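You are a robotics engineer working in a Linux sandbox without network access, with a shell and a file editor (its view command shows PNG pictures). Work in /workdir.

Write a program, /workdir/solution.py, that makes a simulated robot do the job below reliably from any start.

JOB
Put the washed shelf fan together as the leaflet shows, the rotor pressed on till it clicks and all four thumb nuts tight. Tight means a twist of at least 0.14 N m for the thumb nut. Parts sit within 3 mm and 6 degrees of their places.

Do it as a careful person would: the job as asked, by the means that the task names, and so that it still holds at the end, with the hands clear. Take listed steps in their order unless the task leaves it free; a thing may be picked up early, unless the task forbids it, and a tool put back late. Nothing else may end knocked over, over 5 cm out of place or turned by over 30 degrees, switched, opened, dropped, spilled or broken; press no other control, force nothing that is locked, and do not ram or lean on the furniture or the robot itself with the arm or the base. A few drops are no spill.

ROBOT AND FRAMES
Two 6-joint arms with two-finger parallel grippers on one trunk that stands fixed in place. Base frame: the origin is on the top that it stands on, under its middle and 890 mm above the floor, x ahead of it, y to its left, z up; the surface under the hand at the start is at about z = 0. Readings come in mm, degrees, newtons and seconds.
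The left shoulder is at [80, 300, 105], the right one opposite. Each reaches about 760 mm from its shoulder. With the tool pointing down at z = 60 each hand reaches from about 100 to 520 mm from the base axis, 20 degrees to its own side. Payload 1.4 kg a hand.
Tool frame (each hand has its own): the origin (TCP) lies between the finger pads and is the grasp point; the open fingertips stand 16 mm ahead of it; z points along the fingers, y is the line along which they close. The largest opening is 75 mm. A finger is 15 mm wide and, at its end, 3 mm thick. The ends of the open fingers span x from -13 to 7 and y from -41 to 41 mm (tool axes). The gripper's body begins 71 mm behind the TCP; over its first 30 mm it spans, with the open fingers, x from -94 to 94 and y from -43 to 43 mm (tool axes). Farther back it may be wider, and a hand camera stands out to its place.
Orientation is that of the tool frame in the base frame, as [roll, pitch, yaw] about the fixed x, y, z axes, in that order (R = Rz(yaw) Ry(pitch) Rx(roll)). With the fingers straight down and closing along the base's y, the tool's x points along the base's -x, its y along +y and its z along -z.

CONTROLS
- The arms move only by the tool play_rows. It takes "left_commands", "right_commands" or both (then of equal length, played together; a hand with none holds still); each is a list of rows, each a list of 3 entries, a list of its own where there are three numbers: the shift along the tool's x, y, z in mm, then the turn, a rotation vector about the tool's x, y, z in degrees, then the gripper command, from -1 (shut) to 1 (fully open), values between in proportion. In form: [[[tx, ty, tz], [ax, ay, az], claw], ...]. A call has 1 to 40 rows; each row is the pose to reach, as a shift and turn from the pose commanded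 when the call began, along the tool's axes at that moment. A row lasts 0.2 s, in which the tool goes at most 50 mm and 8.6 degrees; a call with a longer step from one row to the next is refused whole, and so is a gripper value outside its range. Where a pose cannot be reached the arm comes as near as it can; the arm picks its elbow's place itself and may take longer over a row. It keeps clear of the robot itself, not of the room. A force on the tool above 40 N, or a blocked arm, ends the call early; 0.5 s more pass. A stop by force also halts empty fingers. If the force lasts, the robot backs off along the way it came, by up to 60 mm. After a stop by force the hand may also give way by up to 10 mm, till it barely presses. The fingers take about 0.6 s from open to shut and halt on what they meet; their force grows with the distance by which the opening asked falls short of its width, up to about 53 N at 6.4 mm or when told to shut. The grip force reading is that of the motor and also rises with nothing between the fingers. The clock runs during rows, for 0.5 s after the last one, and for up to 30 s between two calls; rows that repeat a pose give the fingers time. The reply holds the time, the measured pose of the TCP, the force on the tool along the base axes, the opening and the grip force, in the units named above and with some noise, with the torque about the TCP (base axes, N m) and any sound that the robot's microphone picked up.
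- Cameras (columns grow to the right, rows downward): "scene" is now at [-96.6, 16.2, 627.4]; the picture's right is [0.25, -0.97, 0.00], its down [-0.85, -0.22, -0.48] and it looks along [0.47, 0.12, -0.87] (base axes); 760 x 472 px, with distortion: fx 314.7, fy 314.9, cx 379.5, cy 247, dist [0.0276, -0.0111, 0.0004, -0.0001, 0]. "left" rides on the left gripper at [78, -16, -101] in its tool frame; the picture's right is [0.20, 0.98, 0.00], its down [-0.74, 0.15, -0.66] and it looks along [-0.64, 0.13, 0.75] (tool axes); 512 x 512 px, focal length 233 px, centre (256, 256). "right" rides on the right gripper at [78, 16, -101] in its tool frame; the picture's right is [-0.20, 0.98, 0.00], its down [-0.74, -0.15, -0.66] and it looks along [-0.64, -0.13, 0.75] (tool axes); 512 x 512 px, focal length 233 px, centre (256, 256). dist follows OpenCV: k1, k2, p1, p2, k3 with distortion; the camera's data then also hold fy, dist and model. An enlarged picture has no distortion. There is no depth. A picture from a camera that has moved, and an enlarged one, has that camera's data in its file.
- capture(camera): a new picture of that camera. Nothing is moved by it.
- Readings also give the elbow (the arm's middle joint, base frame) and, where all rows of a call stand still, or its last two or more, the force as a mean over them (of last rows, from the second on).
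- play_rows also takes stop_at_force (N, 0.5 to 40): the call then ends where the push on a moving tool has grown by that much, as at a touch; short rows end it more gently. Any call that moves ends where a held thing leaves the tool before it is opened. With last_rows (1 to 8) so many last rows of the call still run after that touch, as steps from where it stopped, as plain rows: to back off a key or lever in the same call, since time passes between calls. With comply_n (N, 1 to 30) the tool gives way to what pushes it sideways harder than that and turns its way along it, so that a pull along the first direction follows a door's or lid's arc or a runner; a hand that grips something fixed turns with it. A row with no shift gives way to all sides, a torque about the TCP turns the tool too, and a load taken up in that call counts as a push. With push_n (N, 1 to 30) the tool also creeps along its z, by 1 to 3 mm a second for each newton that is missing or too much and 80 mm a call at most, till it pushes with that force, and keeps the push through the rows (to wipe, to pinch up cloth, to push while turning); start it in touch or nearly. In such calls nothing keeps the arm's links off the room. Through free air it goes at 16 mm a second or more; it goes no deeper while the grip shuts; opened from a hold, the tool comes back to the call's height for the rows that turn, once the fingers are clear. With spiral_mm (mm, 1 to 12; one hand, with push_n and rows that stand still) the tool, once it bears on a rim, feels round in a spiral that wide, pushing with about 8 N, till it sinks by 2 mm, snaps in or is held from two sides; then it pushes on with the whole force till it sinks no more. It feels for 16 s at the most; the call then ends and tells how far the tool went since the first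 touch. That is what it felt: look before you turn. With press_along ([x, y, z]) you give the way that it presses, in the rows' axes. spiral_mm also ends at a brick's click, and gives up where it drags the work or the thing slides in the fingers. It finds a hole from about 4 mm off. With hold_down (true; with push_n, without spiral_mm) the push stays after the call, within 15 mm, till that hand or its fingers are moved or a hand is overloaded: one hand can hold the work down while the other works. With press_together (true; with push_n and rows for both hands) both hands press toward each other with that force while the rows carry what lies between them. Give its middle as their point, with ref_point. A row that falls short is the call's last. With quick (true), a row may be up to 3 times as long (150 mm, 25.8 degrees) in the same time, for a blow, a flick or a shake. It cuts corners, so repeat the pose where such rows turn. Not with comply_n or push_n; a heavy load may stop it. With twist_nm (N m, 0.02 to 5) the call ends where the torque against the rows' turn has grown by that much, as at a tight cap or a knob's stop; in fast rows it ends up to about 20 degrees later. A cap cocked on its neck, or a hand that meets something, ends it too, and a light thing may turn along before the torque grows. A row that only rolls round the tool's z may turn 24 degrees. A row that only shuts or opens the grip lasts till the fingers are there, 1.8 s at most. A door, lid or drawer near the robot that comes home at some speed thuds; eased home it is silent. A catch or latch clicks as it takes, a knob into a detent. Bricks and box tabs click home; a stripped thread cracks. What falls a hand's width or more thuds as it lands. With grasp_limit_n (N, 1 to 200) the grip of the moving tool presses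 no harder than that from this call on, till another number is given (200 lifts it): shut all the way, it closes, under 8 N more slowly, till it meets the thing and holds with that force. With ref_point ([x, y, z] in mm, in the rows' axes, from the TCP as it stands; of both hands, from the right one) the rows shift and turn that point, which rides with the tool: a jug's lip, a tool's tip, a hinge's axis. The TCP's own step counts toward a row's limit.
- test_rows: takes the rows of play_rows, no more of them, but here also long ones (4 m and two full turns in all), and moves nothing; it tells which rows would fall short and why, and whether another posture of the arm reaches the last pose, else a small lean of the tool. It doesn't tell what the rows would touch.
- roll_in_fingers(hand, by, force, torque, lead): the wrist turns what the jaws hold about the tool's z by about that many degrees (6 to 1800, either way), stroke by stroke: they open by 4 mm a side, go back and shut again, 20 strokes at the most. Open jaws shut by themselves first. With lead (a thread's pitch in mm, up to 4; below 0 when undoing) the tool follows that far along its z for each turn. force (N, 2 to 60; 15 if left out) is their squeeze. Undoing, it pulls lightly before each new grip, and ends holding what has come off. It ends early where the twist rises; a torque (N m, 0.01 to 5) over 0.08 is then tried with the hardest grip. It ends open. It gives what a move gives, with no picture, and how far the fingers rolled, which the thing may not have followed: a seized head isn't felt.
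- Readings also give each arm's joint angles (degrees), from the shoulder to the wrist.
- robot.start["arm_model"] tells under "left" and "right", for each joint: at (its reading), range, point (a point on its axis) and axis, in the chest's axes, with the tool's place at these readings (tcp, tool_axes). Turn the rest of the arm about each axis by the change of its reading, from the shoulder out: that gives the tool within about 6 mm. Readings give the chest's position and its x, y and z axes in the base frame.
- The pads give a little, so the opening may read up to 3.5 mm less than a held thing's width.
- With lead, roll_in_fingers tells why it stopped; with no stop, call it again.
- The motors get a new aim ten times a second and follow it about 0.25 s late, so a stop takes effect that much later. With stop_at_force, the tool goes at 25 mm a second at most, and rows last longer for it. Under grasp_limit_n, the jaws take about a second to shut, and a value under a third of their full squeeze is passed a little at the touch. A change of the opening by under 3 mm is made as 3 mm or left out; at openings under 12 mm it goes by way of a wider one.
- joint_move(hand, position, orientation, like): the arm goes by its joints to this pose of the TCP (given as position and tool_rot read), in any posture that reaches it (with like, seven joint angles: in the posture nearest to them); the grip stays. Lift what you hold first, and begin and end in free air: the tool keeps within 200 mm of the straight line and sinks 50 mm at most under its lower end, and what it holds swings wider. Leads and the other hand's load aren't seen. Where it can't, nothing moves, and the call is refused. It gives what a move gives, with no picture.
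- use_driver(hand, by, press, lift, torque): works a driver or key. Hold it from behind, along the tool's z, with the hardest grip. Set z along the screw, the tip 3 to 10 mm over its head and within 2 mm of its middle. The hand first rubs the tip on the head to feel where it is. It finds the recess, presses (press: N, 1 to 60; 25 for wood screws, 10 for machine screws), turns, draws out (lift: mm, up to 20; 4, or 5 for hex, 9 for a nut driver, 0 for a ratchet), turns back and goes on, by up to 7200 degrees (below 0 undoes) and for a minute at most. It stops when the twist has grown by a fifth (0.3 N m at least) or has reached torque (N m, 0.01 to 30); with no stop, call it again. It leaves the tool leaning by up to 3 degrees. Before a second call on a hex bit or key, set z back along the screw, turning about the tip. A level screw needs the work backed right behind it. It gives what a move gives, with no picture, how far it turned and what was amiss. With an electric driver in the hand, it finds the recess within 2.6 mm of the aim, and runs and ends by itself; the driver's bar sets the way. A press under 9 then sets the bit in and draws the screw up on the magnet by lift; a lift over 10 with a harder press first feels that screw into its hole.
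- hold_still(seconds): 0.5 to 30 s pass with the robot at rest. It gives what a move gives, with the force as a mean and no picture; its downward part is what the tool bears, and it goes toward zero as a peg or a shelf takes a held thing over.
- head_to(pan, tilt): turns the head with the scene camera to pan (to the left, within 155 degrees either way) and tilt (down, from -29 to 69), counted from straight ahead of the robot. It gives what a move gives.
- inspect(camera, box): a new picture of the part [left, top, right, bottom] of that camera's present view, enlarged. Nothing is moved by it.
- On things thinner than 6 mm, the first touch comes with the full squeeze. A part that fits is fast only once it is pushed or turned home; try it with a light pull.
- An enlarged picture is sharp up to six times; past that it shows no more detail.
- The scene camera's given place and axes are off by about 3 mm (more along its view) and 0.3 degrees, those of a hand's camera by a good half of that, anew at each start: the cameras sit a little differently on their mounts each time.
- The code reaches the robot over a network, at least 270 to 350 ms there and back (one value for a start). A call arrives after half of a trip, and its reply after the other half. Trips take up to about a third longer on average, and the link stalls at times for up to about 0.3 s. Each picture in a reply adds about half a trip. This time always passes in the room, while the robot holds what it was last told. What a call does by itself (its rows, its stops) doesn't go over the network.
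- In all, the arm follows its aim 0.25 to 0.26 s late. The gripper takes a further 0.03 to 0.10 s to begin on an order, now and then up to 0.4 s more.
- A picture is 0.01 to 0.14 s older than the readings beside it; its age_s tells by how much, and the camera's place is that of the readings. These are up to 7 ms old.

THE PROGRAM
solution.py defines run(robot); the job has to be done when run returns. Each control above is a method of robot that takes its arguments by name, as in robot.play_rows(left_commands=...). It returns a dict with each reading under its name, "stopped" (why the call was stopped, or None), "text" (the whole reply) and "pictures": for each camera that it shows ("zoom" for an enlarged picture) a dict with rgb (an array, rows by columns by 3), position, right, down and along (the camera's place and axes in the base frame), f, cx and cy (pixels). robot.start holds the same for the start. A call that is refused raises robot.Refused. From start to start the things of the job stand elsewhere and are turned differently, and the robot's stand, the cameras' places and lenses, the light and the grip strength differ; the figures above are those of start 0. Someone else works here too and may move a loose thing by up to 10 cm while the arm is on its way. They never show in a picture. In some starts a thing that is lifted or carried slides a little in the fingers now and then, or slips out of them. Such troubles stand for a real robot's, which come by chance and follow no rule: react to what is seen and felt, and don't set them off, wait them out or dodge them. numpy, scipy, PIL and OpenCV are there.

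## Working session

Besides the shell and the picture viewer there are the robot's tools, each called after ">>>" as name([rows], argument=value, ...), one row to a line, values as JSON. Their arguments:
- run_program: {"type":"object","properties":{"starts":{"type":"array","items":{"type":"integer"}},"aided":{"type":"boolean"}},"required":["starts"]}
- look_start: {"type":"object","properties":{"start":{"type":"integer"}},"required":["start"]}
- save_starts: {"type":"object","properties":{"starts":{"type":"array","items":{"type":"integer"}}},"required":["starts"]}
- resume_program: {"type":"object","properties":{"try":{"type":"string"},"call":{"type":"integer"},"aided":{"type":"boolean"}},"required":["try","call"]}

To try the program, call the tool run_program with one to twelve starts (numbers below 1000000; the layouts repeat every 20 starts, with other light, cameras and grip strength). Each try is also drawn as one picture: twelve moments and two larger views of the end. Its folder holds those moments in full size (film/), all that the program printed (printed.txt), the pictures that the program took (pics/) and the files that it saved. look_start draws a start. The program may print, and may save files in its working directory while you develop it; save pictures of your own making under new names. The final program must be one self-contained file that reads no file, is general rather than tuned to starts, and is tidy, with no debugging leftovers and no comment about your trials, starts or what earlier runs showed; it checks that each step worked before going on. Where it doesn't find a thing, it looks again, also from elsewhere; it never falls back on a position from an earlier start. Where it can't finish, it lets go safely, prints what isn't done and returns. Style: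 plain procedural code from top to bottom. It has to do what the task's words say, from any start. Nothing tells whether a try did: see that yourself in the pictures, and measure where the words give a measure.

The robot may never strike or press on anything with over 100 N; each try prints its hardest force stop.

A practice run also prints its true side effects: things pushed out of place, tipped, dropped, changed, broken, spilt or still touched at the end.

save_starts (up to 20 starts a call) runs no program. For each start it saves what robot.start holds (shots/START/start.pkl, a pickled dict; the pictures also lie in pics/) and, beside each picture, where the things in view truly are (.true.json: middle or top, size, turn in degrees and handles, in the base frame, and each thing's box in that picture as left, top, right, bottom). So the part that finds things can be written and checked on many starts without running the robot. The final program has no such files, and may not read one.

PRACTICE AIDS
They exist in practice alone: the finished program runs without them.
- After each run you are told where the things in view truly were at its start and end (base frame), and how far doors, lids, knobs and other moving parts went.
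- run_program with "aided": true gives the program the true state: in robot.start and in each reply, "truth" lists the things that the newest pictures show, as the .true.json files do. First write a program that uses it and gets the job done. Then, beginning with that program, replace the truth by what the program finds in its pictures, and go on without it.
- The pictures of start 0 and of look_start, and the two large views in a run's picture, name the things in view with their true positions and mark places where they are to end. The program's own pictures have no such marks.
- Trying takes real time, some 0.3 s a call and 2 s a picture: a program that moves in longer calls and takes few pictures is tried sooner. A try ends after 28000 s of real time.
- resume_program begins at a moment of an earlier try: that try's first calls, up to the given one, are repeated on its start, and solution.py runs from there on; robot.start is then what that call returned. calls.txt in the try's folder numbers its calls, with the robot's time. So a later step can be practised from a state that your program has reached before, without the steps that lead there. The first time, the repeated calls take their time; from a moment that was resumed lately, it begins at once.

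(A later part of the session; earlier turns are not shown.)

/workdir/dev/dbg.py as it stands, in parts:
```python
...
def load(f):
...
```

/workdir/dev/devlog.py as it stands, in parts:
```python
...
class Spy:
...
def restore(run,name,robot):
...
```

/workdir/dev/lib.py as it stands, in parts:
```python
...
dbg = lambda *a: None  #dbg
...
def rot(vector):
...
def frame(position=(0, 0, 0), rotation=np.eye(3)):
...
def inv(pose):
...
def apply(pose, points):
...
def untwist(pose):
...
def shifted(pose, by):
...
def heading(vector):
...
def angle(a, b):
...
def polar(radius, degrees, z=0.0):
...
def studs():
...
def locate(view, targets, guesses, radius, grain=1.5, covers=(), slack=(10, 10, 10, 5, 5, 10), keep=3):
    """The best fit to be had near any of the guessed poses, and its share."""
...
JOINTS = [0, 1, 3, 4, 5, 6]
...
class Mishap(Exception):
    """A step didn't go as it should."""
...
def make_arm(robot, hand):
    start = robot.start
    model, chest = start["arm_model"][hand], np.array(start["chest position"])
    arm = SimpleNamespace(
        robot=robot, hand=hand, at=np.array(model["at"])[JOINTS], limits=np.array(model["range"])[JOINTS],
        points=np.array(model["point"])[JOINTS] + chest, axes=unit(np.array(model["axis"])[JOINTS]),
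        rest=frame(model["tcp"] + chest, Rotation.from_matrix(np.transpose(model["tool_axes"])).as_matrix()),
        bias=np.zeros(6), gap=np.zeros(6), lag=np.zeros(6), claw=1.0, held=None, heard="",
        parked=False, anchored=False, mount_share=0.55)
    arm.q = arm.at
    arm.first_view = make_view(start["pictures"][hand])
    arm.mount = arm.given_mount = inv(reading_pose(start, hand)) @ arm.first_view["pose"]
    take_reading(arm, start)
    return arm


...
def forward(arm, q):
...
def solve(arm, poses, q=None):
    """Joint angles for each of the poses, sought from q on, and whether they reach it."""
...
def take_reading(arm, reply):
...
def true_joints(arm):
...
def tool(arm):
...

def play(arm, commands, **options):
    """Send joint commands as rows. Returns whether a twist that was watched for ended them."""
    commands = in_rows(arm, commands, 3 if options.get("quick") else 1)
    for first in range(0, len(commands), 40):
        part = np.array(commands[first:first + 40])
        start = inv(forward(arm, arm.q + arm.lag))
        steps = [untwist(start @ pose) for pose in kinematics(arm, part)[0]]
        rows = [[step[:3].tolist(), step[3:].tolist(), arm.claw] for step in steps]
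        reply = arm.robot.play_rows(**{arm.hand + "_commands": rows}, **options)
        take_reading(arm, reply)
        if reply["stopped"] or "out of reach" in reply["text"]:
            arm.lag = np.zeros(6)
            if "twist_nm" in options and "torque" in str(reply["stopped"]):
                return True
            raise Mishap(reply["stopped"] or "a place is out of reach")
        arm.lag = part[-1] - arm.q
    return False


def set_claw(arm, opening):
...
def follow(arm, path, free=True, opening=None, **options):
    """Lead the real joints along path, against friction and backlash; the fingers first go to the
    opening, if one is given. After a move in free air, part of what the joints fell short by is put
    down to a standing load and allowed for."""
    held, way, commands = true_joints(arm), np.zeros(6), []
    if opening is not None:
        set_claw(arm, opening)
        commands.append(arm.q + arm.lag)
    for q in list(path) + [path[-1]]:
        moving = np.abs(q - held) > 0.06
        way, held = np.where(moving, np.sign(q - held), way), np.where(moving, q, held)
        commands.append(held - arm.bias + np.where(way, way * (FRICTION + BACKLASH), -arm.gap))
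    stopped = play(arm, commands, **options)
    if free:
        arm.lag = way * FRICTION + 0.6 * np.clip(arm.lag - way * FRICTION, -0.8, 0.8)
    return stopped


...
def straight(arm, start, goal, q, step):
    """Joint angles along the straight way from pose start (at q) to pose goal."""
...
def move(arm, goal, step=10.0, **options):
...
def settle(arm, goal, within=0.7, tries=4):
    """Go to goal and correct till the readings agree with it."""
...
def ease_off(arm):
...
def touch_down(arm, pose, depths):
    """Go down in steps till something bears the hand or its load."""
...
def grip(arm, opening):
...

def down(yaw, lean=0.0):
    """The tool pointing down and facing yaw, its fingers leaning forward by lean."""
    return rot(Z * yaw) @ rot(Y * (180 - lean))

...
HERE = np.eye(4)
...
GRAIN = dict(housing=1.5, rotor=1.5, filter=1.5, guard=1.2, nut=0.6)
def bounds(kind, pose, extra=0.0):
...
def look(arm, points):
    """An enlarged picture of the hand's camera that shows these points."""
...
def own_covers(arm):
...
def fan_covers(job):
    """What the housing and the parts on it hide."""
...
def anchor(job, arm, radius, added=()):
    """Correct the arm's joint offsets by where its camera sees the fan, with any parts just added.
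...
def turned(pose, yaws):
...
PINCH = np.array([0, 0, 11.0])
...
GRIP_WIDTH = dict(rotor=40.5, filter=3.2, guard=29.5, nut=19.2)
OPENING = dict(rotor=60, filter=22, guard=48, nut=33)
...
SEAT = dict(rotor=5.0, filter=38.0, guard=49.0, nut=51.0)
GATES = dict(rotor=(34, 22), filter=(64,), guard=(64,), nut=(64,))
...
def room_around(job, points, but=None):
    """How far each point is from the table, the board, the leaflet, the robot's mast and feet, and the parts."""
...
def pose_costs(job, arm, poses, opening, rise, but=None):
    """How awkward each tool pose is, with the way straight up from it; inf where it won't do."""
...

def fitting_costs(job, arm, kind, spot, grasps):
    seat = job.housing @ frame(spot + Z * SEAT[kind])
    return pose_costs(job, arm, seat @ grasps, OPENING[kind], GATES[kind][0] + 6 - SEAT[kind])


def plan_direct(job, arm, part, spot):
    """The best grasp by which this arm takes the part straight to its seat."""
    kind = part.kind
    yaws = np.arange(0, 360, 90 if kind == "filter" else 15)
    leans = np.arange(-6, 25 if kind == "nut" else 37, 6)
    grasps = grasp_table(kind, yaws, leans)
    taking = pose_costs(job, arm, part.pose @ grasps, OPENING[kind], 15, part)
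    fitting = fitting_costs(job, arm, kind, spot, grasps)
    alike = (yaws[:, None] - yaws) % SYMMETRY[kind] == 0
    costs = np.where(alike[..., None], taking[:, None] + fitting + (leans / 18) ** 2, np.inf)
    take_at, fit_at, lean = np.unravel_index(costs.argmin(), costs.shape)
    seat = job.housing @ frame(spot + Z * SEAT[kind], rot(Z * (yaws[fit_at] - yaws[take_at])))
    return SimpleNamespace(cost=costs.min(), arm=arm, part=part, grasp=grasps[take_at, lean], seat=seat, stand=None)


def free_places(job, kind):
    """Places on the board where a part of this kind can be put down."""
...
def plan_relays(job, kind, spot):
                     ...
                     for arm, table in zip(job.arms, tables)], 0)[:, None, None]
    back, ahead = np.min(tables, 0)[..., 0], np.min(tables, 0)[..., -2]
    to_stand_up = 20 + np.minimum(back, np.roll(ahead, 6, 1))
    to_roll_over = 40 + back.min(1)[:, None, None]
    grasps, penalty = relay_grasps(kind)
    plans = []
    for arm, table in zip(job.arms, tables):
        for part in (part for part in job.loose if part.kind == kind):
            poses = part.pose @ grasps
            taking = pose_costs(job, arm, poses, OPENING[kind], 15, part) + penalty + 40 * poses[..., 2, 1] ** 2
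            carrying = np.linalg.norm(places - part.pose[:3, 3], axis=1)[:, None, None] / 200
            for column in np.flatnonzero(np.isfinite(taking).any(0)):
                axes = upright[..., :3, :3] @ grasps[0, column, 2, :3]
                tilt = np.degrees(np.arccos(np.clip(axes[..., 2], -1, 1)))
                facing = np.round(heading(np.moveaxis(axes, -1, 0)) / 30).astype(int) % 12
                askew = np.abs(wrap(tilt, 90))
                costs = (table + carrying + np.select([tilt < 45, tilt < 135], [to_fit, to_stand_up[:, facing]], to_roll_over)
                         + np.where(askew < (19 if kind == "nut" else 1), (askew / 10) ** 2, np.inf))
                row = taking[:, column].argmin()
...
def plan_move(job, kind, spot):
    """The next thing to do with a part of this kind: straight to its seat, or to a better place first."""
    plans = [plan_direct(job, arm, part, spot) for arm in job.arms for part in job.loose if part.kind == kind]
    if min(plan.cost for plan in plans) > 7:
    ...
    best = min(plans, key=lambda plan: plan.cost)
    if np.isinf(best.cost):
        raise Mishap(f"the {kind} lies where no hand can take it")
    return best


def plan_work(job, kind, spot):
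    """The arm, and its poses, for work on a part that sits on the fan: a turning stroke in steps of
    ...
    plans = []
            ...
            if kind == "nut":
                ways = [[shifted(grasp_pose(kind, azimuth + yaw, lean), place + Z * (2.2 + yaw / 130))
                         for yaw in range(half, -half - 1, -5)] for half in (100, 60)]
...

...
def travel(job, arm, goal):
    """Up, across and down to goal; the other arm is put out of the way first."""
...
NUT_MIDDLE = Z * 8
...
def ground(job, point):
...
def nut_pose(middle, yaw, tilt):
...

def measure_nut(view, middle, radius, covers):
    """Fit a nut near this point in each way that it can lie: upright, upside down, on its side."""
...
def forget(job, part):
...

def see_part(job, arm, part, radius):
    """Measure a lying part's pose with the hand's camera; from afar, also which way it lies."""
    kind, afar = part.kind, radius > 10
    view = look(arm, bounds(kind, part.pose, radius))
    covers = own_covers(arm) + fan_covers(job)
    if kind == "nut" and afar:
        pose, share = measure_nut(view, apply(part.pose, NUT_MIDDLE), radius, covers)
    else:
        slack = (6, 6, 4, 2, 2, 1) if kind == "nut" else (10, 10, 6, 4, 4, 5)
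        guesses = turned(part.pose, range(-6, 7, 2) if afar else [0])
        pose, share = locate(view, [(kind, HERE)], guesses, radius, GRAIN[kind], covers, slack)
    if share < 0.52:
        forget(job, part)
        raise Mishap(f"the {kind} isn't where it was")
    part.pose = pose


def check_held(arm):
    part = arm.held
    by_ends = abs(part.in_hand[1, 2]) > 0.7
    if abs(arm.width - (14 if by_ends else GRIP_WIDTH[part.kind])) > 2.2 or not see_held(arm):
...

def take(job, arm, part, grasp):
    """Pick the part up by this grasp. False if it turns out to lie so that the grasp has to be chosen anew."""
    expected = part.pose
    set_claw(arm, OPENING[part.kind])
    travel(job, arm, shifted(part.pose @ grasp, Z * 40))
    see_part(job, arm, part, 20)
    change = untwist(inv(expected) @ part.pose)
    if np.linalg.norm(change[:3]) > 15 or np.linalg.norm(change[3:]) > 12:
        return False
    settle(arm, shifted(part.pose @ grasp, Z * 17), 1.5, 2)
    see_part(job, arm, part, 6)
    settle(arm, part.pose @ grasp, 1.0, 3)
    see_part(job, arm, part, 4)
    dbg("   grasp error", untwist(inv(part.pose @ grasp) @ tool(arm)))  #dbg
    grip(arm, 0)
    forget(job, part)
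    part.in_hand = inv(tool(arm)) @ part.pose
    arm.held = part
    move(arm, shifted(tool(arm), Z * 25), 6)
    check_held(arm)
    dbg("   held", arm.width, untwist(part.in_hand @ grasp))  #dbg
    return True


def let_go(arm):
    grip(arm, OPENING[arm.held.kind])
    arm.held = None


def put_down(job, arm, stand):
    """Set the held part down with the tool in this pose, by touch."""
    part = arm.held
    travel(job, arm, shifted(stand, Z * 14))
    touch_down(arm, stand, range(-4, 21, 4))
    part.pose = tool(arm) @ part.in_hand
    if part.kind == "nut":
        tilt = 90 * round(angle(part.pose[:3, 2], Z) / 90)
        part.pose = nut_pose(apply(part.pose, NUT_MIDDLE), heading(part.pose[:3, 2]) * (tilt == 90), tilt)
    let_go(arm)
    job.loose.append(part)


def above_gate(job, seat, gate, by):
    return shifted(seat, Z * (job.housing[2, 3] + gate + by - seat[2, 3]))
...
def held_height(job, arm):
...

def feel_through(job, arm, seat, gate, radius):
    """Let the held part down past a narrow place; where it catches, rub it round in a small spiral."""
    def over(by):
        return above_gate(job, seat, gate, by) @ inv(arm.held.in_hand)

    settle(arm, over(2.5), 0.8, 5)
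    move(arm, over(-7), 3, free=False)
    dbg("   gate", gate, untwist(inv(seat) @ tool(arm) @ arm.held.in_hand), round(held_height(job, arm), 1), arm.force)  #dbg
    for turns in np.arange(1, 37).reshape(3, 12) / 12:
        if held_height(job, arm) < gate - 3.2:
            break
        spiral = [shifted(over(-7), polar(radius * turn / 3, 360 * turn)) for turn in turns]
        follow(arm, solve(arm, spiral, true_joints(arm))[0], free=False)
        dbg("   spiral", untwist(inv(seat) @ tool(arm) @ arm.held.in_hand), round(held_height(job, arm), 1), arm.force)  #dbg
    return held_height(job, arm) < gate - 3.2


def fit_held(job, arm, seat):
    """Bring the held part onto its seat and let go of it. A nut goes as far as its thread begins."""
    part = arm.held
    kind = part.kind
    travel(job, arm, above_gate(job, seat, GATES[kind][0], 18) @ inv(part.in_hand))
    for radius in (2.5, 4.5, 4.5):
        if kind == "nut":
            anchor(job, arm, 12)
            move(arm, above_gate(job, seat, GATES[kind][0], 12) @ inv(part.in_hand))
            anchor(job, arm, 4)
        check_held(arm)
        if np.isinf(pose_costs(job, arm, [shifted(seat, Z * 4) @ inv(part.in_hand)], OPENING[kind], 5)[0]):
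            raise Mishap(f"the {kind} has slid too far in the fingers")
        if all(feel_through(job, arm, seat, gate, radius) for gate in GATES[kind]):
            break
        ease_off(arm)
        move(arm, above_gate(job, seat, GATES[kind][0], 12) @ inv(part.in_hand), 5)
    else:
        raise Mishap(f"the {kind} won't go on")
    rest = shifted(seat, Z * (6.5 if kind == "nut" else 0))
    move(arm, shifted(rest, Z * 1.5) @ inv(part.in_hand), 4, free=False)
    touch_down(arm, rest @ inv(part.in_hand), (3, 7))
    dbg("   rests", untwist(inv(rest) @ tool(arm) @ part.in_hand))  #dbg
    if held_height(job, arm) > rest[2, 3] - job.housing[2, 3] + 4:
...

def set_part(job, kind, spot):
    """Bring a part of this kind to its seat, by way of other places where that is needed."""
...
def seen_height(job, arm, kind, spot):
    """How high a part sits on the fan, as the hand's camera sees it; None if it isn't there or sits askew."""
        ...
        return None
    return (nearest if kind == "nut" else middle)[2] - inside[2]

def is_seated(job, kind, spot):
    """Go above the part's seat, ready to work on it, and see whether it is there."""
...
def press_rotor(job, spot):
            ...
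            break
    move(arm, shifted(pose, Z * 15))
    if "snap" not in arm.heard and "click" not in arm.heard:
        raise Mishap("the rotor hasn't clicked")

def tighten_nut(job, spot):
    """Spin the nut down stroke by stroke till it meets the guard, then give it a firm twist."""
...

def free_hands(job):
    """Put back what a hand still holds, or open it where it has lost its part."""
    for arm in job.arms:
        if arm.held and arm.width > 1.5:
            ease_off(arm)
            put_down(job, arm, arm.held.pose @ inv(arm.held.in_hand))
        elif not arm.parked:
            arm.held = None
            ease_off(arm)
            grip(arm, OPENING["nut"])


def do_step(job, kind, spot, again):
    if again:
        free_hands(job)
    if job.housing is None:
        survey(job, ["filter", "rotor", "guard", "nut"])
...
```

View /workdir/pics/m.png

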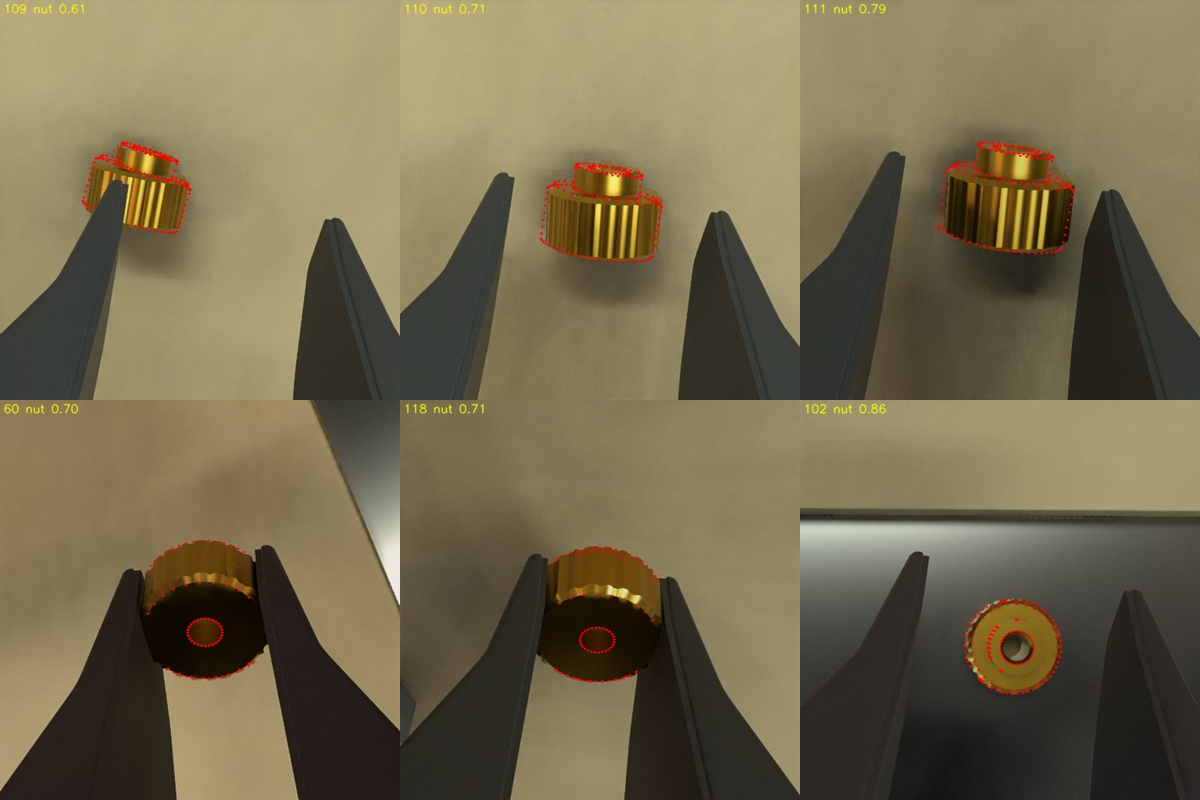

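```bash
cd /workdir/dev; mkdir -p old/v2; cp p[0-9]_*.py old/v2/; python - <<'EOF'
import re
def sub(f,a,b,n=1):
    s=open(f).read(); assert s.count(a)>=1,(f,a); open(f,'w').write(s.replace(a,b) if n==0 else s.replace(a,b,n))
# ---- arm
sub('p4_arm.py','''    """Send joint commands as rows. Returns whether a twist that was watched for ended them."""''','''    """Send joint commands as rows."""''')
sub('p4_arm.py','''            if "twist_nm" in options and "torque" in str(reply["stopped"]):
                return True
''','')
sub('p4_arm.py','''        arm.lag = part[-1] - arm.q
    return False
''','''        arm.lag = part[-1] - arm.q
''')
sub('p4_arm.py','    stopped = play(arm, commands, **options)\n','    play(arm, commands, **options)\n')
sub('p4_arm.py','''-0.8, 0.8)
    return stopped
''','''-0.8, 0.8)
''')
sub('p4_arm.py','''def down(yaw''','''def lift(arm, by):
    move(arm, shifted(tool(arm), Z * by), 6)


def down(yaw''')
sub('p4_arm.py','parked=False, anchored=False,','parked=False, anchored=False, poor_views=[],')
# ---- plan
sub('p6_plan.py','''def fitting_costs(''','''def taking_costs(job, arm, part, grasps):
    """As pose_costs, with more for grasps in which the hand's camera can't see the part well."""
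    poses = part.pose @ grasps
    pinches, eyes = (poses @ frame(PINCH))[..., None, :3, 3], (poses @ arm.mount)[..., None, :3, 3]
    sight = pinches + (eyes - pinches) * np.linspace(0.15, 1, 8)[:, None]
    poor = sum(np.linalg.norm(eyes[..., 0, :] - eye, axis=-1) < 50 for eye in arm.poor_views)
    return (pose_costs(job, arm, poses, OPENING[part.kind], 15, part)
            + 8 * (room_around(job, sight, part).min(-1) < 9) + 8 * poor)


def fitting_costs(''')
sub('p6_plan.py','taking = pose_costs(job, arm, part.pose @ grasps, OPENING[kind], 15, part)','taking = taking_costs(job, arm, part, grasps)')
sub('p6_plan.py','''            poses = part.pose @ grasps
            taking = pose_costs(job, arm, poses, OPENING[kind], 15, part) + penalty + 40 * poses[..., 2, 1] ** 2
''','''            taking = taking_costs(job, arm, part, grasps) + penalty + 40 * (part.pose @ grasps)[..., 2, 1] ** 2
''')
sub('p6_plan.py','''    if np.isinf(best.cost):
        raise Mishap(f"the {kind} lies''','''    if np.isinf(best.cost):
        job.loose = [part for part in job.loose if part.kind != kind]
        raise Mishap(f"the {kind} lies''')
sub('p6_plan.py','''def plan_work(''','''def plan_put_back(job, arm):
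    """The tool's pose for putting the held part down as it lay before: at a free place, or where it was."""
    part = arm.held
    height = part.pose[2, 3] - ground(job, part.pose[:3, 3])
    poses = [frame(place + Z * height, rot(Z * yaw) @ part.pose[:3, :3])
             for place in free_places(job, part.kind) for yaw in range(0, 360, 30)] + [part.pose]
    stands = np.array(poses) @ inv(part.in_hand)
    costs = pose_costs(job, arm, stands, OPENING[part.kind], 15)
    return stands[costs.argmin() if np.isfinite(costs.min()) else -1]


def plan_work(''')
sub('p6_plan.py','place + Z * (2.2 + yaw / 130)','place + Z * (3.6 + yaw / 130)')
# ---- survey helper moved use
sub('p7_survey.py','''def measure_nut(''','''def at_rest(job, kind, pose):
    """A pose measured with the arm, brought down or up to what the part lies on."""
    if kind != "nut":
        return shifted(pose, Z * max(0, ground(job, pose[:3, 3]) - pose[2, 3]))
    tilt, middle = 90 * round(angle(pose[:3, 2], Z) / 90), apply(pose, NUT_MIDDLE)
    floor = ground(job, middle) + 53 * (middle[2] > 50)
    return nut_pose(np.r_[middle[:2], floor + (10 if tilt == 90 else 7.5)], heading(pose[:3, 2]) * (tilt == 90), tilt)


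def measure_nut(''')
EOF
python - <<'EOF'
s=open('/workdir/dev/p8_hand.py').read()
a=s.index('def see_part('); b=s.index('def check_held(')
s=s[:a]+'''def see_part(job, arm, part, radius):
    """Measure a lying part's pose with the hand's camera; of a nut, also which way it lies."""
    kind = part.kind
    view = look(arm, bounds(kind, part.pose, radius))
    covers = own_covers(arm) + fan_covers(job)
    slack = (6, 6, 4, 2, 2, 1) if kind == "nut" else (10, 10, 6, 4, 4, 5)
    guesses = turned(part.pose, range(-6, 7, 2) if radius > 10 and kind != "nut" else [0])
    pose, share = locate(view, [(kind, HERE)], guesses, radius, GRAIN[kind], covers, slack)
    if kind == "nut" and share < 0.85:
        other, its_share = measure_nut(view, apply(part.pose, NUT_MIDDLE), radius, covers)
        if its_share > share + 0.05:
            pose, share = other, its_share
    if share < 0.52:
        forget(job, part)
        arm.poor_views.append(view["pose"][:3, 3])
        raise Mishap(f"the {kind} isn't where it was")
    part.pose = pose


'''+s[b:]
a=s.index('def take('); b=s.index('def above_gate(')
s=s[:a]+'''def take(job, arm, part, grasp):
    """Pick the part up by this grasp. False if it turns out to lie so that the grasp has to be chosen anew."""
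    kind, planned = part.kind, part.pose
    set_claw(arm, OPENING[kind])
    travel(job, arm, shifted(planned @ grasp, Z * 40))
    for radius, height, within in ((20, 17, 1.5), (6, 0, 1.0), (4, None, None)):
        see_part(job, arm, part, radius)
        change = untwist(inv(planned) @ part.pose)
        if np.linalg.norm(change[:3]) > 20 or np.linalg.norm(change[3:]) > 12:
            part.pose = at_rest(job, kind, part.pose)
            lift(arm, 20)
            return False
        if within:
            settle(arm, shifted(part.pose @ grasp, Z * height), within, 3)
    dbg("   grasp error", untwist(inv(part.pose @ grasp) @ tool(arm)))  #dbg
    grip(arm, 0)
    forget(job, part)
    part.in_hand = inv(tool(arm)) @ part.pose
    part.pose = at_rest(job, kind, part.pose)
    arm.held = part
    lift(arm, 25)
    check_held(arm)
    dbg("   held", arm.width, untwist(part.in_hand @ grasp))  #dbg
    return True


def let_go(arm, kind):
    grip(arm, OPENING[kind])
    arm.held = None
    lift(arm, 20)


def put_down(job, arm, stand):
    """Set the held part down with the tool in this pose, by touch."""
    part = arm.held
    travel(job, arm, shifted(stand, Z * 16))
    touch_down(arm, stand, range(-4, 21, 4))
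    part.pose = at_rest(job, part.kind, tool(arm) @ part.in_hand)
    job.loose.append(part)
    let_go(arm, part.kind)


'''+s[b:]
a=s.index('def feel_through('); b=s.index('def set_part(')
s=s[:a]+'''def feel_through(job, arm, seat, gate, radius):
    """Let the held part down past a narrow place; where it catches, raise it and try a little to each side."""
    over = above_gate(job, seat, gate, 3) @ inv(arm.held.in_hand)
    settle(arm, over, 0.8, 5)
    aside = np.zeros(3)
    for turn in range(7):
        top = shifted(over, aside)
        up = straight(arm, tool(arm), shifted(tool(arm), Z * (top[2, 3] - tool(arm)[2, 3])), true_joints(arm), 3) * (turn > 0)
        follow(arm, up + straight(arm, top, shifted(top, -Z * 10), true_joints(arm), 2.5), free=False)
        off = (tool(arm) @ arm.held.in_hand)[:3, 3] - seat[:3, 3]
        dbg("   gate", gate, aside[:2], off[:2], round(held_height(job, arm), 1), arm.force)  #dbg
        if held_height(job, arm) < gate - 3.2:
            return np.hypot(*off[:2]) < 5.5
        first = heading(-off) if turn == 0 else first
        aside = polar(radius, first + (0, 60, -60, 120, -120, 180, 0)[turn])
    return False


def fit_held(job, arm, seat):
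    """Bring the held part onto its seat and let go of it. A nut goes as far as its thread begins."""
    part = arm.held
    kind = part.kind
    travel(job, arm, above_gate(job, seat, GATES[kind][0], 22) @ inv(part.in_hand))
    for radius in (1.8, 3.2, 2.2):
        if kind == "nut":
            anchor(job, arm, 18)
            move(arm, above_gate(job, seat, GATES[kind][0], 12) @ inv(part.in_hand))
            anchor(job, arm, 4)
        check_held(arm)
        if np.isinf(pose_costs(job, arm, [shifted(seat, Z * 4) @ inv(part.in_hand)], OPENING[kind], 5)[0]):
            raise Mishap(f"the {kind} has slid too far in the fingers")
        if all(feel_through(job, arm, seat, gate, radius) for gate in GATES[kind]):
            break
        ease_off(arm)
        lift(arm, GATES[kind][0] + 14 - held_height(job, arm))
    else:
        raise Mishap(f"the {kind} won't go on")
    rest = shifted(seat, Z * (5.5 if kind == "nut" else 0))
    move(arm, shifted(rest, Z * 1.5) @ inv(part.in_hand), 4, free=False)
    touch_down(arm, rest @ inv(part.in_hand), (3, 7))
    dbg("   rests", untwist(inv(rest) @ tool(arm) @ part.in_hand))  #dbg
    if held_height(job, arm) > rest[2, 3] - job.housing[2, 3] + 4:
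        raise Mishap(f"the {kind} doesn't go down to its seat")
    let_go(arm, kind)


'''+s[b:]
s=s.replace('''    return (nearest if kind == "nut" else middle)[2] - inside[2]''','''    return middle[2] - inside[2]''')
a=s.index('def tighten_nut(')
s=s[:a]+'''def twist_nut(arm, path, squeeze):
    """Take hold of the nut and turn it along path. Returns whether the fingers slid round it."""
    slid = False
    try:
        follow(arm, path, False, 0, grasp_limit_n=squeeze, quick=True)
    except Mishap as stop:
        slid = "held thing" in str(stop)
        if not slid:
            raise
    if abs(arm.width - GRIP_WIDTH["nut"]) > 2.5:
        raise Mishap("the nut isn't between the fingers")
    return slid


def tighten_nut(job, spot):
    """Spin the nut down stroke by stroke till it resists, then measure the twist that it takes."""
    arm, poses = plan_work(job, "nut", spot)
    settle(arm, poses[0], 1.5, 2)
    drift, seated, squeeze = np.zeros(3), 0, 38
    for _ in range(26):
        path = solve(arm, [shifted(pose, drift * k / (len(poses) - 1)) for k, pose in enumerate(poses)])[0]
        slid = twist_nut(arm, path[:13:2] if seated else path[::4], squeeze)
        reached = np.abs(path[:, 5] - true_joints(arm)[5]).argmin()
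        dbg("   stroke", seated, slid, reached * 5, apply(inv(job.housing) @ tool(arm), PINCH) - spot, drift, arm.force, arm.torque[2].round(2), arm.width, arm.lag[5].round(2))  #dbg
        if seated and arm.torque[2] > 0.2 and seated > 1:
            break
        if not (seated or slid):
            drift += 0.7 * (tool(arm) - forward(arm, path[-1]))[:3, 3] * [1, 1, 0]
        seated = seated + 1 if slid or arm.torque[2] > 0.17 else 0
        follow(arm, list(path[reached::-4]) + [path[0]], opening=OPENING["nut"], quick=True)
    else:
        raise Mishap("the nut doesn't get tight")
    grip(arm, OPENING["nut"])
    lift(arm, 30)
    height = seen_height(job, arm, "nut", spot)
    if height is None or height > SEAT["nut"] + 3:
        raise Mishap("the nut isn't down on the guard")


'''
s=s.replace("    move(arm, shifted(pose, Z * 15))\n    if \"snap\"","    move(arm, shifted(pose, Z * 15))\n    if \"snap\"")
open('/workdir/dev/p8_hand.py','w').write(s)
s=open('/workdir/dev/p9_run.py').read()
a=s.index('def free_hands('); b=s.index('def do_step(')
s=s[:a]+'''def free_hands(job):
    """Put down what a hand still holds, and draw the fingers up from whatever they stand around."""
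    for arm in job.arms:
        if arm.parked:
            continue
        ease_off(arm)
        if arm.held and arm.width > 1.5:
            put_down(job, arm, plan_put_back(job, arm))
            continue
        arm.held = None
        if arm.claw == -1:
            grip(arm, arm.width + 14)
        lift(arm, 20)


'''+s[b:]
open('/workdir/dev/p9_run.py','w').write(s)
EOF
sh mk.sh; python -c "import lib"; cat > /workdir/solution.py <<'EOF'
import os, sys
os.environ['OMP_NUM_THREADS']=os.environ['OPENBLAS_NUM_THREADS']='1'
sys.path.insert(0,'/workdir/dev')
import devlog, lib, cv2, numpy as np, pickle
from lib import *
cv2.setNumThreads(1)
def run(robot):
    spy=devlog.Spy(robot); job=devlog.restore('020_start42','gate',spy)
    for a in job.arms: a.poor_views=[]
    seat=pickle.load(open('/workdir/runs/020_start42/seat.pkl','rb'))
    arm=job.arms[0]
    fit_held(job,arm,seat)
    spot=studs()[1]
    print(is_seated(job,'nut',spot))
    tighten_nut(job,spot)
    job.done.append(('nut', frame(spot + Z * SEAT['nut'])))
    for k in (3,0):
        print(is_seated(job,'nut',studs()[k])); tighten_nut(job,studs()[k])
EOF
```

```text
(no output)
```

>>> resume_program(try="020_start42", call=277)

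```text
start 42: the program ran to its end; ended at 920 s after 108 calls; force stops 0; side effects: none; picture: runs/022_start42/film.png
truly, at the start (base frame, mm): dust filter middle [224.0, -198.0, 18.0], turned 145.0 degrees; wire guard middle [422.0, -210.0, 20.0], turned -95.0 degrees; seven-vane rotor middle [294.0, 224.0, 27.0], turned 148.0 degrees; thumb nut middle [533.0, 180.0, 8.0], turned 46.0 degrees; thumb nut middle [206.0, 69.0, 20.0], turned 142.0 degrees; thumb nut middle [420.0, 260.0, 8.0], turned -15.0 degrees; thumb nut middle [397.0, 160.0, 20.0], turned -45.0 degrees; misting bottle middle [239.0, 463.0, 114.0], turned 170.0 degrees; fan leaflet middle [597.0, -100.0, 133.0], turned -90.0 degrees; fan housing middle [340.0, -30.0, 44.0], turned -90.0 degrees; fan work board middle [340.0, -30.0, 12.0], turned -90.0 degrees
truly, at the end (base frame, mm): dust filter middle [340.0, -30.0, 55.0], turned 179.0 degrees; wire guard middle [339.0, -30.0, 69.0], turned -91.0 degrees; thumb nut middle [288.0, 23.0, 71.0], turned -42.0 degrees; thumb nut middle [287.0, -82.0, 71.0], turned 69.0 degrees; thumb nut middle [420.0, 260.0, 8.0], turned -15.0 degrees; thumb nut middle [393.0, 22.0, 71.0], turned -120.0 degrees; fan housing middle [340.0, -30.0, 44.0], turned -91.0 degrees; fan work board middle [340.0, -30.0, 12.0], turned -90.0 degrees; misting bottle trigger middle [269.0, 458.0, 184.0], turned to -0.0 degrees (shut 0.0, open 20.0); fan leaflet middle [597.0, -100.0, 133.0], turned -90.0 degrees; misting bottle middle [239.0, 463.0, 114.0], turned 170.0 degrees
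truly, parts that move: misting bottle trigger turns from 0 (shut) to 20 (open) degrees: -0 at the start, -0 to -0 on the way, -0 at the end
True
True
True
```

```bash
cd /workdir/runs; grep -v -E "fit [0-9]" 022_start42/log.txt | cut -c1-170
```

```text
   2  597.0    anchor left [ 0.8  0.7  0.6 -0.   0.   0.1] bias [-0.8  2.6 -2.9  2.5  0.3 -2.8]
   4  599.9    anchor left [-0.3  0.  -0.1 -0.  -0.   0. ] bias [-0.9  2.7 -3.   2.6  0.3 -2.8]
   6  603.0       settle [0.6 0.3 1.2] [ 0.1 -0.   0.1]
   7  604.2       settle [ 0.3 -0.7  0.5] [-0.2 -0.1  0.1]
   8  606.3    gate 64 [0. 0.] [-1.4  0.8] 57.1 [ 0.4 -0.4  3.1]
  10  609.0       touch 3 3.7 [ 1.5 -2.3  4.6]
  11  610.2    rests [-1.3  0.   0.9 -0.1  0.3  0.1]
  15  618.4    anchor left [-3.1  2.9 -1.4  0.1  0.7 -0.2] bias [-0.5  2.8 -3.3  2.2  0.7 -2.2]
  16  618.4    seen nut 0.93 [ 0.  -0.  55.9] [ 0.   0.1 55.7] 0.3
  17  622.3       settle [-0.8  0.3 -0.2] [0.1 0.2 0.2]
  18  626.2    stroke 0 False 200 [-0.3 -4.2 64.5] [0. 0. 0.] [ 1.3 -2.5  1.2] 0.02 18.9 -0.46
  20  634.0    stroke 0 False 200 [-1.5 -4.6 65.1] [-0.2 -2.8  0. ] [ 1.6 -3.5  2.2] 0.05 18.9 -0.58
  22  641.8    stroke 0 False 200 [-2.7 -5.4 65.6] [-1.1 -3.9  0. ] [ 0.6 -0.9  2.1] 0.04 19.2 -0.65
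  24  649.5    stroke 0 False 200 [-2.5 -5.5 64.6] [-2.3 -4.9  0. ] [ 3.6 -4.2  2.4] 0.01 18.9 -0.6
  26  657.4    stroke 0 False 200 [-1.7 -5.1 64.7] [-2.5 -5.3  0. ] [ 2.4 -3.   1.5] 0.05 19.2 -0.12
  28  665.1    stroke 0 False 200 [-1.9 -5.2 65.2] [-2.  -5.1  0. ] [ 1.  -2.7  1.1] 0.01 19.2 -0.64
  30  672.9    stroke 0 False 200 [-0.8 -4.8 64.3] [-2.  -5.1  0. ] [ 3.  -4.1  2.3] 0.07 18.9 -0.39
  32  680.8    stroke 0 False 200 [-1.3 -4.9 64.4] [-1.2 -4.9  0. ] [ 1.6 -2.6  1.8] 0.06 19.2 -0.61
  34  688.6    stroke 0 False 200 [-1.4 -4.9 63.1] [-1.3 -4.8  0. ] [ 1.6 -3.   2. ] 0.05 19.2 -0.35
  36  696.6    stroke 0 False 200 [-0.7 -4.4 63.7] [-1.4 -4.8  0. ] [ 0.6  1.6 -0.7] -0.02 18.9 -0.44
  38  704.5    stroke 0 False 200 [-0.5 -4.3 63.9] [-1.  -4.6  0. ] [ 1.4 -1.9  1.3] 0.17 19.2 -1.72
  40  712.4    stroke 0 False 200 [ 0.4 -4.5 64.1] [-0.7 -4.4  0. ] [ 1.3 -2.2  2. ] 0.19 18.9 -1.86
  42  719.4    stroke 1 False 60 [ 0.8 -0.7 60.7] [ 0.1 -4.4  0. ] [-1.4  2.3 -0.8] 0.21 19.2 -1.78
  44  725.3    stroke 2 False 60 [-0.3 -0.3 62.4] [ 0.1 -4.4  0. ] [-2.2  2.4  0.6] 0.21 19.2 -1.75
  47  728.9    anchor left [ 0.3 -1.4 -1.4 -0.4 -0.5 -0.8] bias [-0.6  3.4 -4.6  3.6  0.6 -1.5]
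  48  728.9    seen nut 0.73 [ 0.  -0.1 52. ] [-0.1 -0.1 52.3] 0.7
  50  734.2    anchor left [ 0.1  3.9 -2.5 -0.2 -0.3  0.3] bias [-0.2  5.2 -8.3  5.7  0.6 -1.3]
  51  734.2    seen nut 0.93 [ 0.2 -0.1 53. ] [ 0.2 -0.2 53.2] 0.4
  52  737.9       settle [0.3 0.4 0.8] [0.1 0.1 0. ]
  53  742.0    stroke 0 False 200 [-0.6 -3.7 65.1] [0. 0. 0.] [ 3.7 -3.4  0.6] 0.05 18.9 -0.43
  55  750.5    stroke 0 False 200 [ 0.1 -3.8 64. ] [-0.5 -2.5  0. ] [ 4.3 -2.6  2.1] 0.06 19.2 -0.18
  57  759.1    stroke 0 False 200 [ 0.9 -3.6 64.8] [-0.1 -3.4  0. ] [ 3.8 -3.8  0.5] 0.04 19.2 -0.71
  59  767.6    stroke 0 False 200 [ 1.9 -4.5 64.9] [ 0.6 -3.5  0. ] [ 3.8 -4.3  2.6] 0.22 19.2 -1.91
  61  775.3    stroke 1 False 60 [ 2.2 -2.1 62.6] [ 1.4 -4.1  0. ] [-5.6  5.3  0.1] 0.11 19.2 -1.04
  63  782.2    stroke 0 False 200 [ 2.  -4.  64.9] [ 1.4 -4.1  0. ] [ 2.1 -2.2  0.9] 0.24 19.2 -1.84
  65  789.3    stroke 1 False 60 [ 2.4 -2.  63.4] [ 1.8 -3.9  0. ] [-2.8  3.4 -0.2] 0.17 19.2 -1.43
  67  796.2    stroke 0 False 200 [ 1.4 -4.6 64.2] [ 1.8 -3.9  0. ] [ 1.5 -1.6  1.3] 0.27 19.2 -1.83
  69  804.2    stroke 1 False 60 [ 2.5 -1.9 63.5] [ 1.5 -4.3  0. ] [-1.3  2.  -0.5] 0.15 19.2 -1.42
  71  810.5    stroke 0 False 200 [ 1.9 -4.5 64.5] [ 1.5 -4.3  0. ] [ 3.9 -3.7  2.3] 0.21 19.2 -1.75
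  73  818.2    stroke 1 False 60 [ 3.4 -2.4 62.8] [ 1.7 -4.4  0. ] [-5.2  3.4  0.3] 0.26 19.2 -1.6
  75  824.8    stroke 2 False 60 [ 3.6 -2.4 63.2] [ 1.7 -4.4  0. ] [-2.   2.7 -1. ] 0.2 19.2 -1.63
  77  830.4    stroke 3 False 60 [ 1.3 -2.1 63.2] [ 1.7 -4.4  0. ] [-3.   2.6  0.4] 0.2 19.2 -1.75
  79  836.3    stroke 4 False 60 [ 2.  -1.9 62.3] [ 1.7 -4.4  0. ] [-3.   2.2 -0.5] 0.23 19.2 -1.96
  82  840.8    anchor left [-2.7  0.4 -1.4  0.5  0.9  0.2] bias [-0.2  4.  -6.5  4.2  0.8 -1.6]
  83  840.8    seen nut 0.87 [-0.   0.1 51.9] [-0.   0.1 51.9] 0.2
  86  853.3    anchor right [ 1.1 -1.9 -0.3 -0.2  0.1 -1.1] bias [-0.4 -0.4  0.7 -1.   0.7 -2.9]
  87  853.3    seen nut 0.93 [ 0.5  0.5 51.8] [ 0.7  0.3 52.3] 0.6
  88  857.1       settle [ 2.2  0.1 -1.4] [-0.1  0.2  0.2]
  89  858.3       settle [ 0.6 -0.4  0. ] [-0.   0.2  0.2]
  90  862.4    stroke 0 False 200 [-1.8 -0.3 63.5] [0. 0. 0.] [0.7 1.5 0.3] 0.1 18.9 1.05
  92  870.0    stroke 0 False 200 [-2.4 -0.1 62.9] [-1.2 -0.2  0. ] [1.6 2.1 0.6] 0.14 18.9 0.94
  94  877.8    stroke 0 False 200 [-3.1  1.3 63. ] [-2.  -0.1  0. ] [ 0.6  2.  -0.1] 0.1 18.9 1.28
  96  885.7    stroke 0 False 200 [-3.   1.  62.3] [-2.7  0.8  0. ] [ 0.4  1.4 -0.7] 0.12 19.2 1.1
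  98  893.5    stroke 0 False 200 [-3.3  1.5 62.7] [-2.9  0.9  0. ] [2.  2.  1.6] 0.15 19.2 0.78
 100  901.2    stroke 0 False 200 [-2.9  1.  62. ] [-3.2  1.3  0. ] [ 1.3  1.9 -0.4] 0.19 19.2 1.09
 102  908.4    stroke 1 False 60 [-1.4 -2.1 64.1] [-3.   1.1  0. ] [-1.8 -1.1  0.4] 0.2 18.9 1.53
 104  914.2    stroke 2 False 60 [-1.3 -0.8 62.9] [-3.   1.1  0. ] [-4.5 -1.6  0.4] 0.21 18.9 1.49
 107  917.9    anchor right [-0.9  0.1  0.5  0.1  0.   0.1] bias [-0.4 -0.2  0.6 -1.   0.8 -2.8]
 108  917.9    seen nut 0.91 [-0.1  0.  52.5] [-0.1  0.1 52.4] 0.8
```

```bash
cd /workdir; tail -1 runs/022_start42/calls.txt; cat > /workdir/solution.py <<'EOF'
import os, sys
os.environ['OMP_NUM_THREADS']=os.environ['OPENBLAS_NUM_THREADS']='1'
sys.path.insert(0,'/workdir/dev')
import devlog, lib, cv2, numpy as np, pickle
from lib import *
cv2.setNumThreads(1)
G={}
_tr=lib.take_reading
def tr(arm,reply): _tr(arm,reply); G['f']=reply[arm.hand+'_gripper_force']; G['s']=reply.get('stopped')
lib.take_reading=tr
def run(robot):
    spy=devlog.Spy(robot); job=devlog.restore('020_start42','gate',spy)
    for a in job.arms: a.poor_views=[]; a.held=None; a.lag=np.zeros(6)
    L,R=job.arms
    L.parked=True; R.parked=False; R.q=np.array(robot.start['right_joint angles'])[JOINTS] if 'right_joint angles' in robot.start else None
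    r=spy.hold_still(seconds=0.5)
    for a in job.arms: take_reading(a,r); a.lag=np.zeros(6); a.claw=a.width/37.5-1
    job.done.append(('nut', frame(studs()[1] + Z * SEAT['nut'])))
    for k in (0,1):
        spot=studs()[k]
        print(is_seated(job,'nut',spot))
        arm, poses = plan_work(job, "nut", spot)
        settle(arm, poses[0], 1.5, 2)
        path = solve(arm, poses)[0]
        def yaw():
            t=spy.inspect(camera=arm.hand,box=[100,100,400,400])['truth']; p=apply(job.housing,spot)
            n=min((x for x in t if x['name']=='thumb nut'),key=lambda x:np.hypot(*(np.array(x['centre'])-p)[:2])); return n['yaw']
        print(arm.hand,'yaw',yaw())
        for squeeze,quick,rows in ((38,False,path[:11]),(38,False,path[:11]),(200,False,path[:11]),(200,False,path[:11]),(200,False,path[:11]),(200,True,path[::4]),(200,True,path[::4]),(200,False,path[:8]),(200,False,path[:8])):
            try: follow(arm,rows,False,0,grasp_limit_n=squeeze,**({'quick':True} if quick else {}))
            except Mishap: pass
            reached = np.abs(path[:, 5] - true_joints(arm)[5]).argmin()
            print(arm.hand,squeeze,quick,reached*5,'tq',arm.torque[2],'lag',arm.lag[5].round(2),'grip',G['f'],arm.width,arm.force,(G['s'] or '')[:60],arm.heard,'yaw',yaw()); arm.heard=''
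            follow(arm, list(path[reached::-4]) + [path[0]], opening=OPENING["nut"], quick=True)
        lift(arm,30)
EOF
```

```text
385 919.4 s inspect
```

>>> resume_program(try="022_start42", call=385, aided=true)

```text
start 42: the program ran to its end; ended at 1071 s after 69 calls; force stops 0; side effects: none; picture: runs/023_start42/film.png
truly, at the start (base frame, mm): dust filter middle [224.0, -198.0, 18.0], turned 145.0 degrees; wire guard middle [422.0, -210.0, 20.0], turned -95.0 degrees; seven-vane rotor middle [294.0, 224.0, 27.0], turned 148.0 degrees; thumb nut middle [533.0, 180.0, 8.0], turned 46.0 degrees; thumb nut middle [206.0, 69.0, 20.0], turned 142.0 degrees; thumb nut middle [420.0, 260.0, 8.0], turned -15.0 degrees; thumb nut middle [397.0, 160.0, 20.0], turned -45.0 degrees; misting bottle middle [239.0, 463.0, 114.0], turned 170.0 degrees; fan leaflet middle [597.0, -100.0, 133.0], turned -90.0 degrees; fan housing middle [340.0, -30.0, 44.0], turned -90.0 degrees; fan work board middle [340.0, -30.0, 12.0], turned -90.0 degrees
truly, at the end (base frame, mm): dust filter middle [340.0, -30.0, 55.0], turned 179.0 degrees; wire guard middle [339.0, -30.0, 69.0], turned -91.0 degrees; thumb nut middle [288.0, 23.0, 71.0], turned -63.0 degrees; thumb nut middle [287.0, -82.0, 71.0], turned 51.0 degrees; thumb nut middle [420.0, 260.0, 8.0], turned -15.0 degrees; thumb nut middle [393.0, 22.0, 71.0], turned -120.0 degrees; fan housing middle [340.0, -30.0, 44.0], turned -91.0 degrees; fan work board middle [340.0, -30.0, 12.0], turned -90.0 degrees; fan leaflet middle [597.0, -100.0, 133.0], turned -90.0 degrees; misting bottle trigger middle [269.0, 458.0, 184.0], turned to -0.0 degrees (shut 0.0, open 20.0); misting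 bottle middle [239.0, 463.0, 114.0], turned 170.0 degrees
truly, parts that move: misting bottle trigger turns from 0 (shut) to 20 (open) degrees: -0 at the start, -0 to -0 on the way, -0 at the end
True
right yaw 69.0
right 38 False 50 tq 0.17 lag 1.49 grip 35.0 19.2 [-1.9 -1.5 -0.3]  heard: snap yaw 68.0
right 38 False 50 tq 0.2 lag 1.31 grip 35.5 19.2 [-2.4 -1.5  0.5]   yaw 68.0
right 200 False 45 tq 0.39 lag 3.19 grip 56.2 18.9 [-2.4 -2.3  0.2]   yaw 59.0
right 200 False 45 tq 0.4 lag 2.84 grip 55.9 18.9 [-1.6 -2.1 -0.4]   yaw 58.0
right 200 False 45 tq 0.42 lag 2.99 grip 56.2 18.9 [-0.7 -0.2  1.9]   yaw 56.0
right 200 True 195 tq 0.39 lag 2.71 grip 56.0 18.9 [2.2 1.  1.9]   yaw 53.0
right 200 True 195 tq 0.33 lag 2.78 grip 57.0 18.5 [1.8 1.3 1.6]   yaw 52.0
right 200 False 35 tq 0.27 lag 2.25 grip 55.5 19.2 [-0.7 -0.8  0.8]   yaw 51.0
right 200 False 35 tq 0.31 lag 2.23 grip 56.4 19.2 [-1.7 -1.9  0.6]   yaw 51.0
True
left yaw -42.0
left 38 False 50 tq 0.17 lag -1.75 grip 30.2 18.9 [-1.7  2.9 -0.6]   yaw -42.0
left 38 False 50 tq 0.2 lag -1.71 grip 31.2 18.9 [-1.7  3.  -1. ]   yaw -43.0
left 200 False 50 tq 0.25 lag -1.99 grip 55.2 19.2 [-0.2  2.   0.6]   yaw -55.0
left 200 False 50 tq 0.33 lag -2.24 grip 55.6 19.2 [-1.3  3.6  0.4]   yaw -56.0
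left 200 False 50 tq 0.29 lag -2.43 grip 56.1 19.2 [-1.1  2.   0.4]   yaw -58.0
left 200 True 200 tq 0.41 lag -2.58 grip 55.8 19.2 [ 2.9 -5.5  2. ]   yaw -61.0
left 200 True 200 tq 0.36 lag -2.65 grip 56.2 19.2 [ 1.2 -2.   1.2]   yaw -62.0
left 200 False 35 tq 0.24 lag -1.48 grip 55.3 18.9 [-2.4  4.   0. ]   yaw -62.0
left 200 False 35 tq 0.19 lag -1.56 grip 56.1 18.9 [-1.8  1.8  0.3]   yaw -63.0
```

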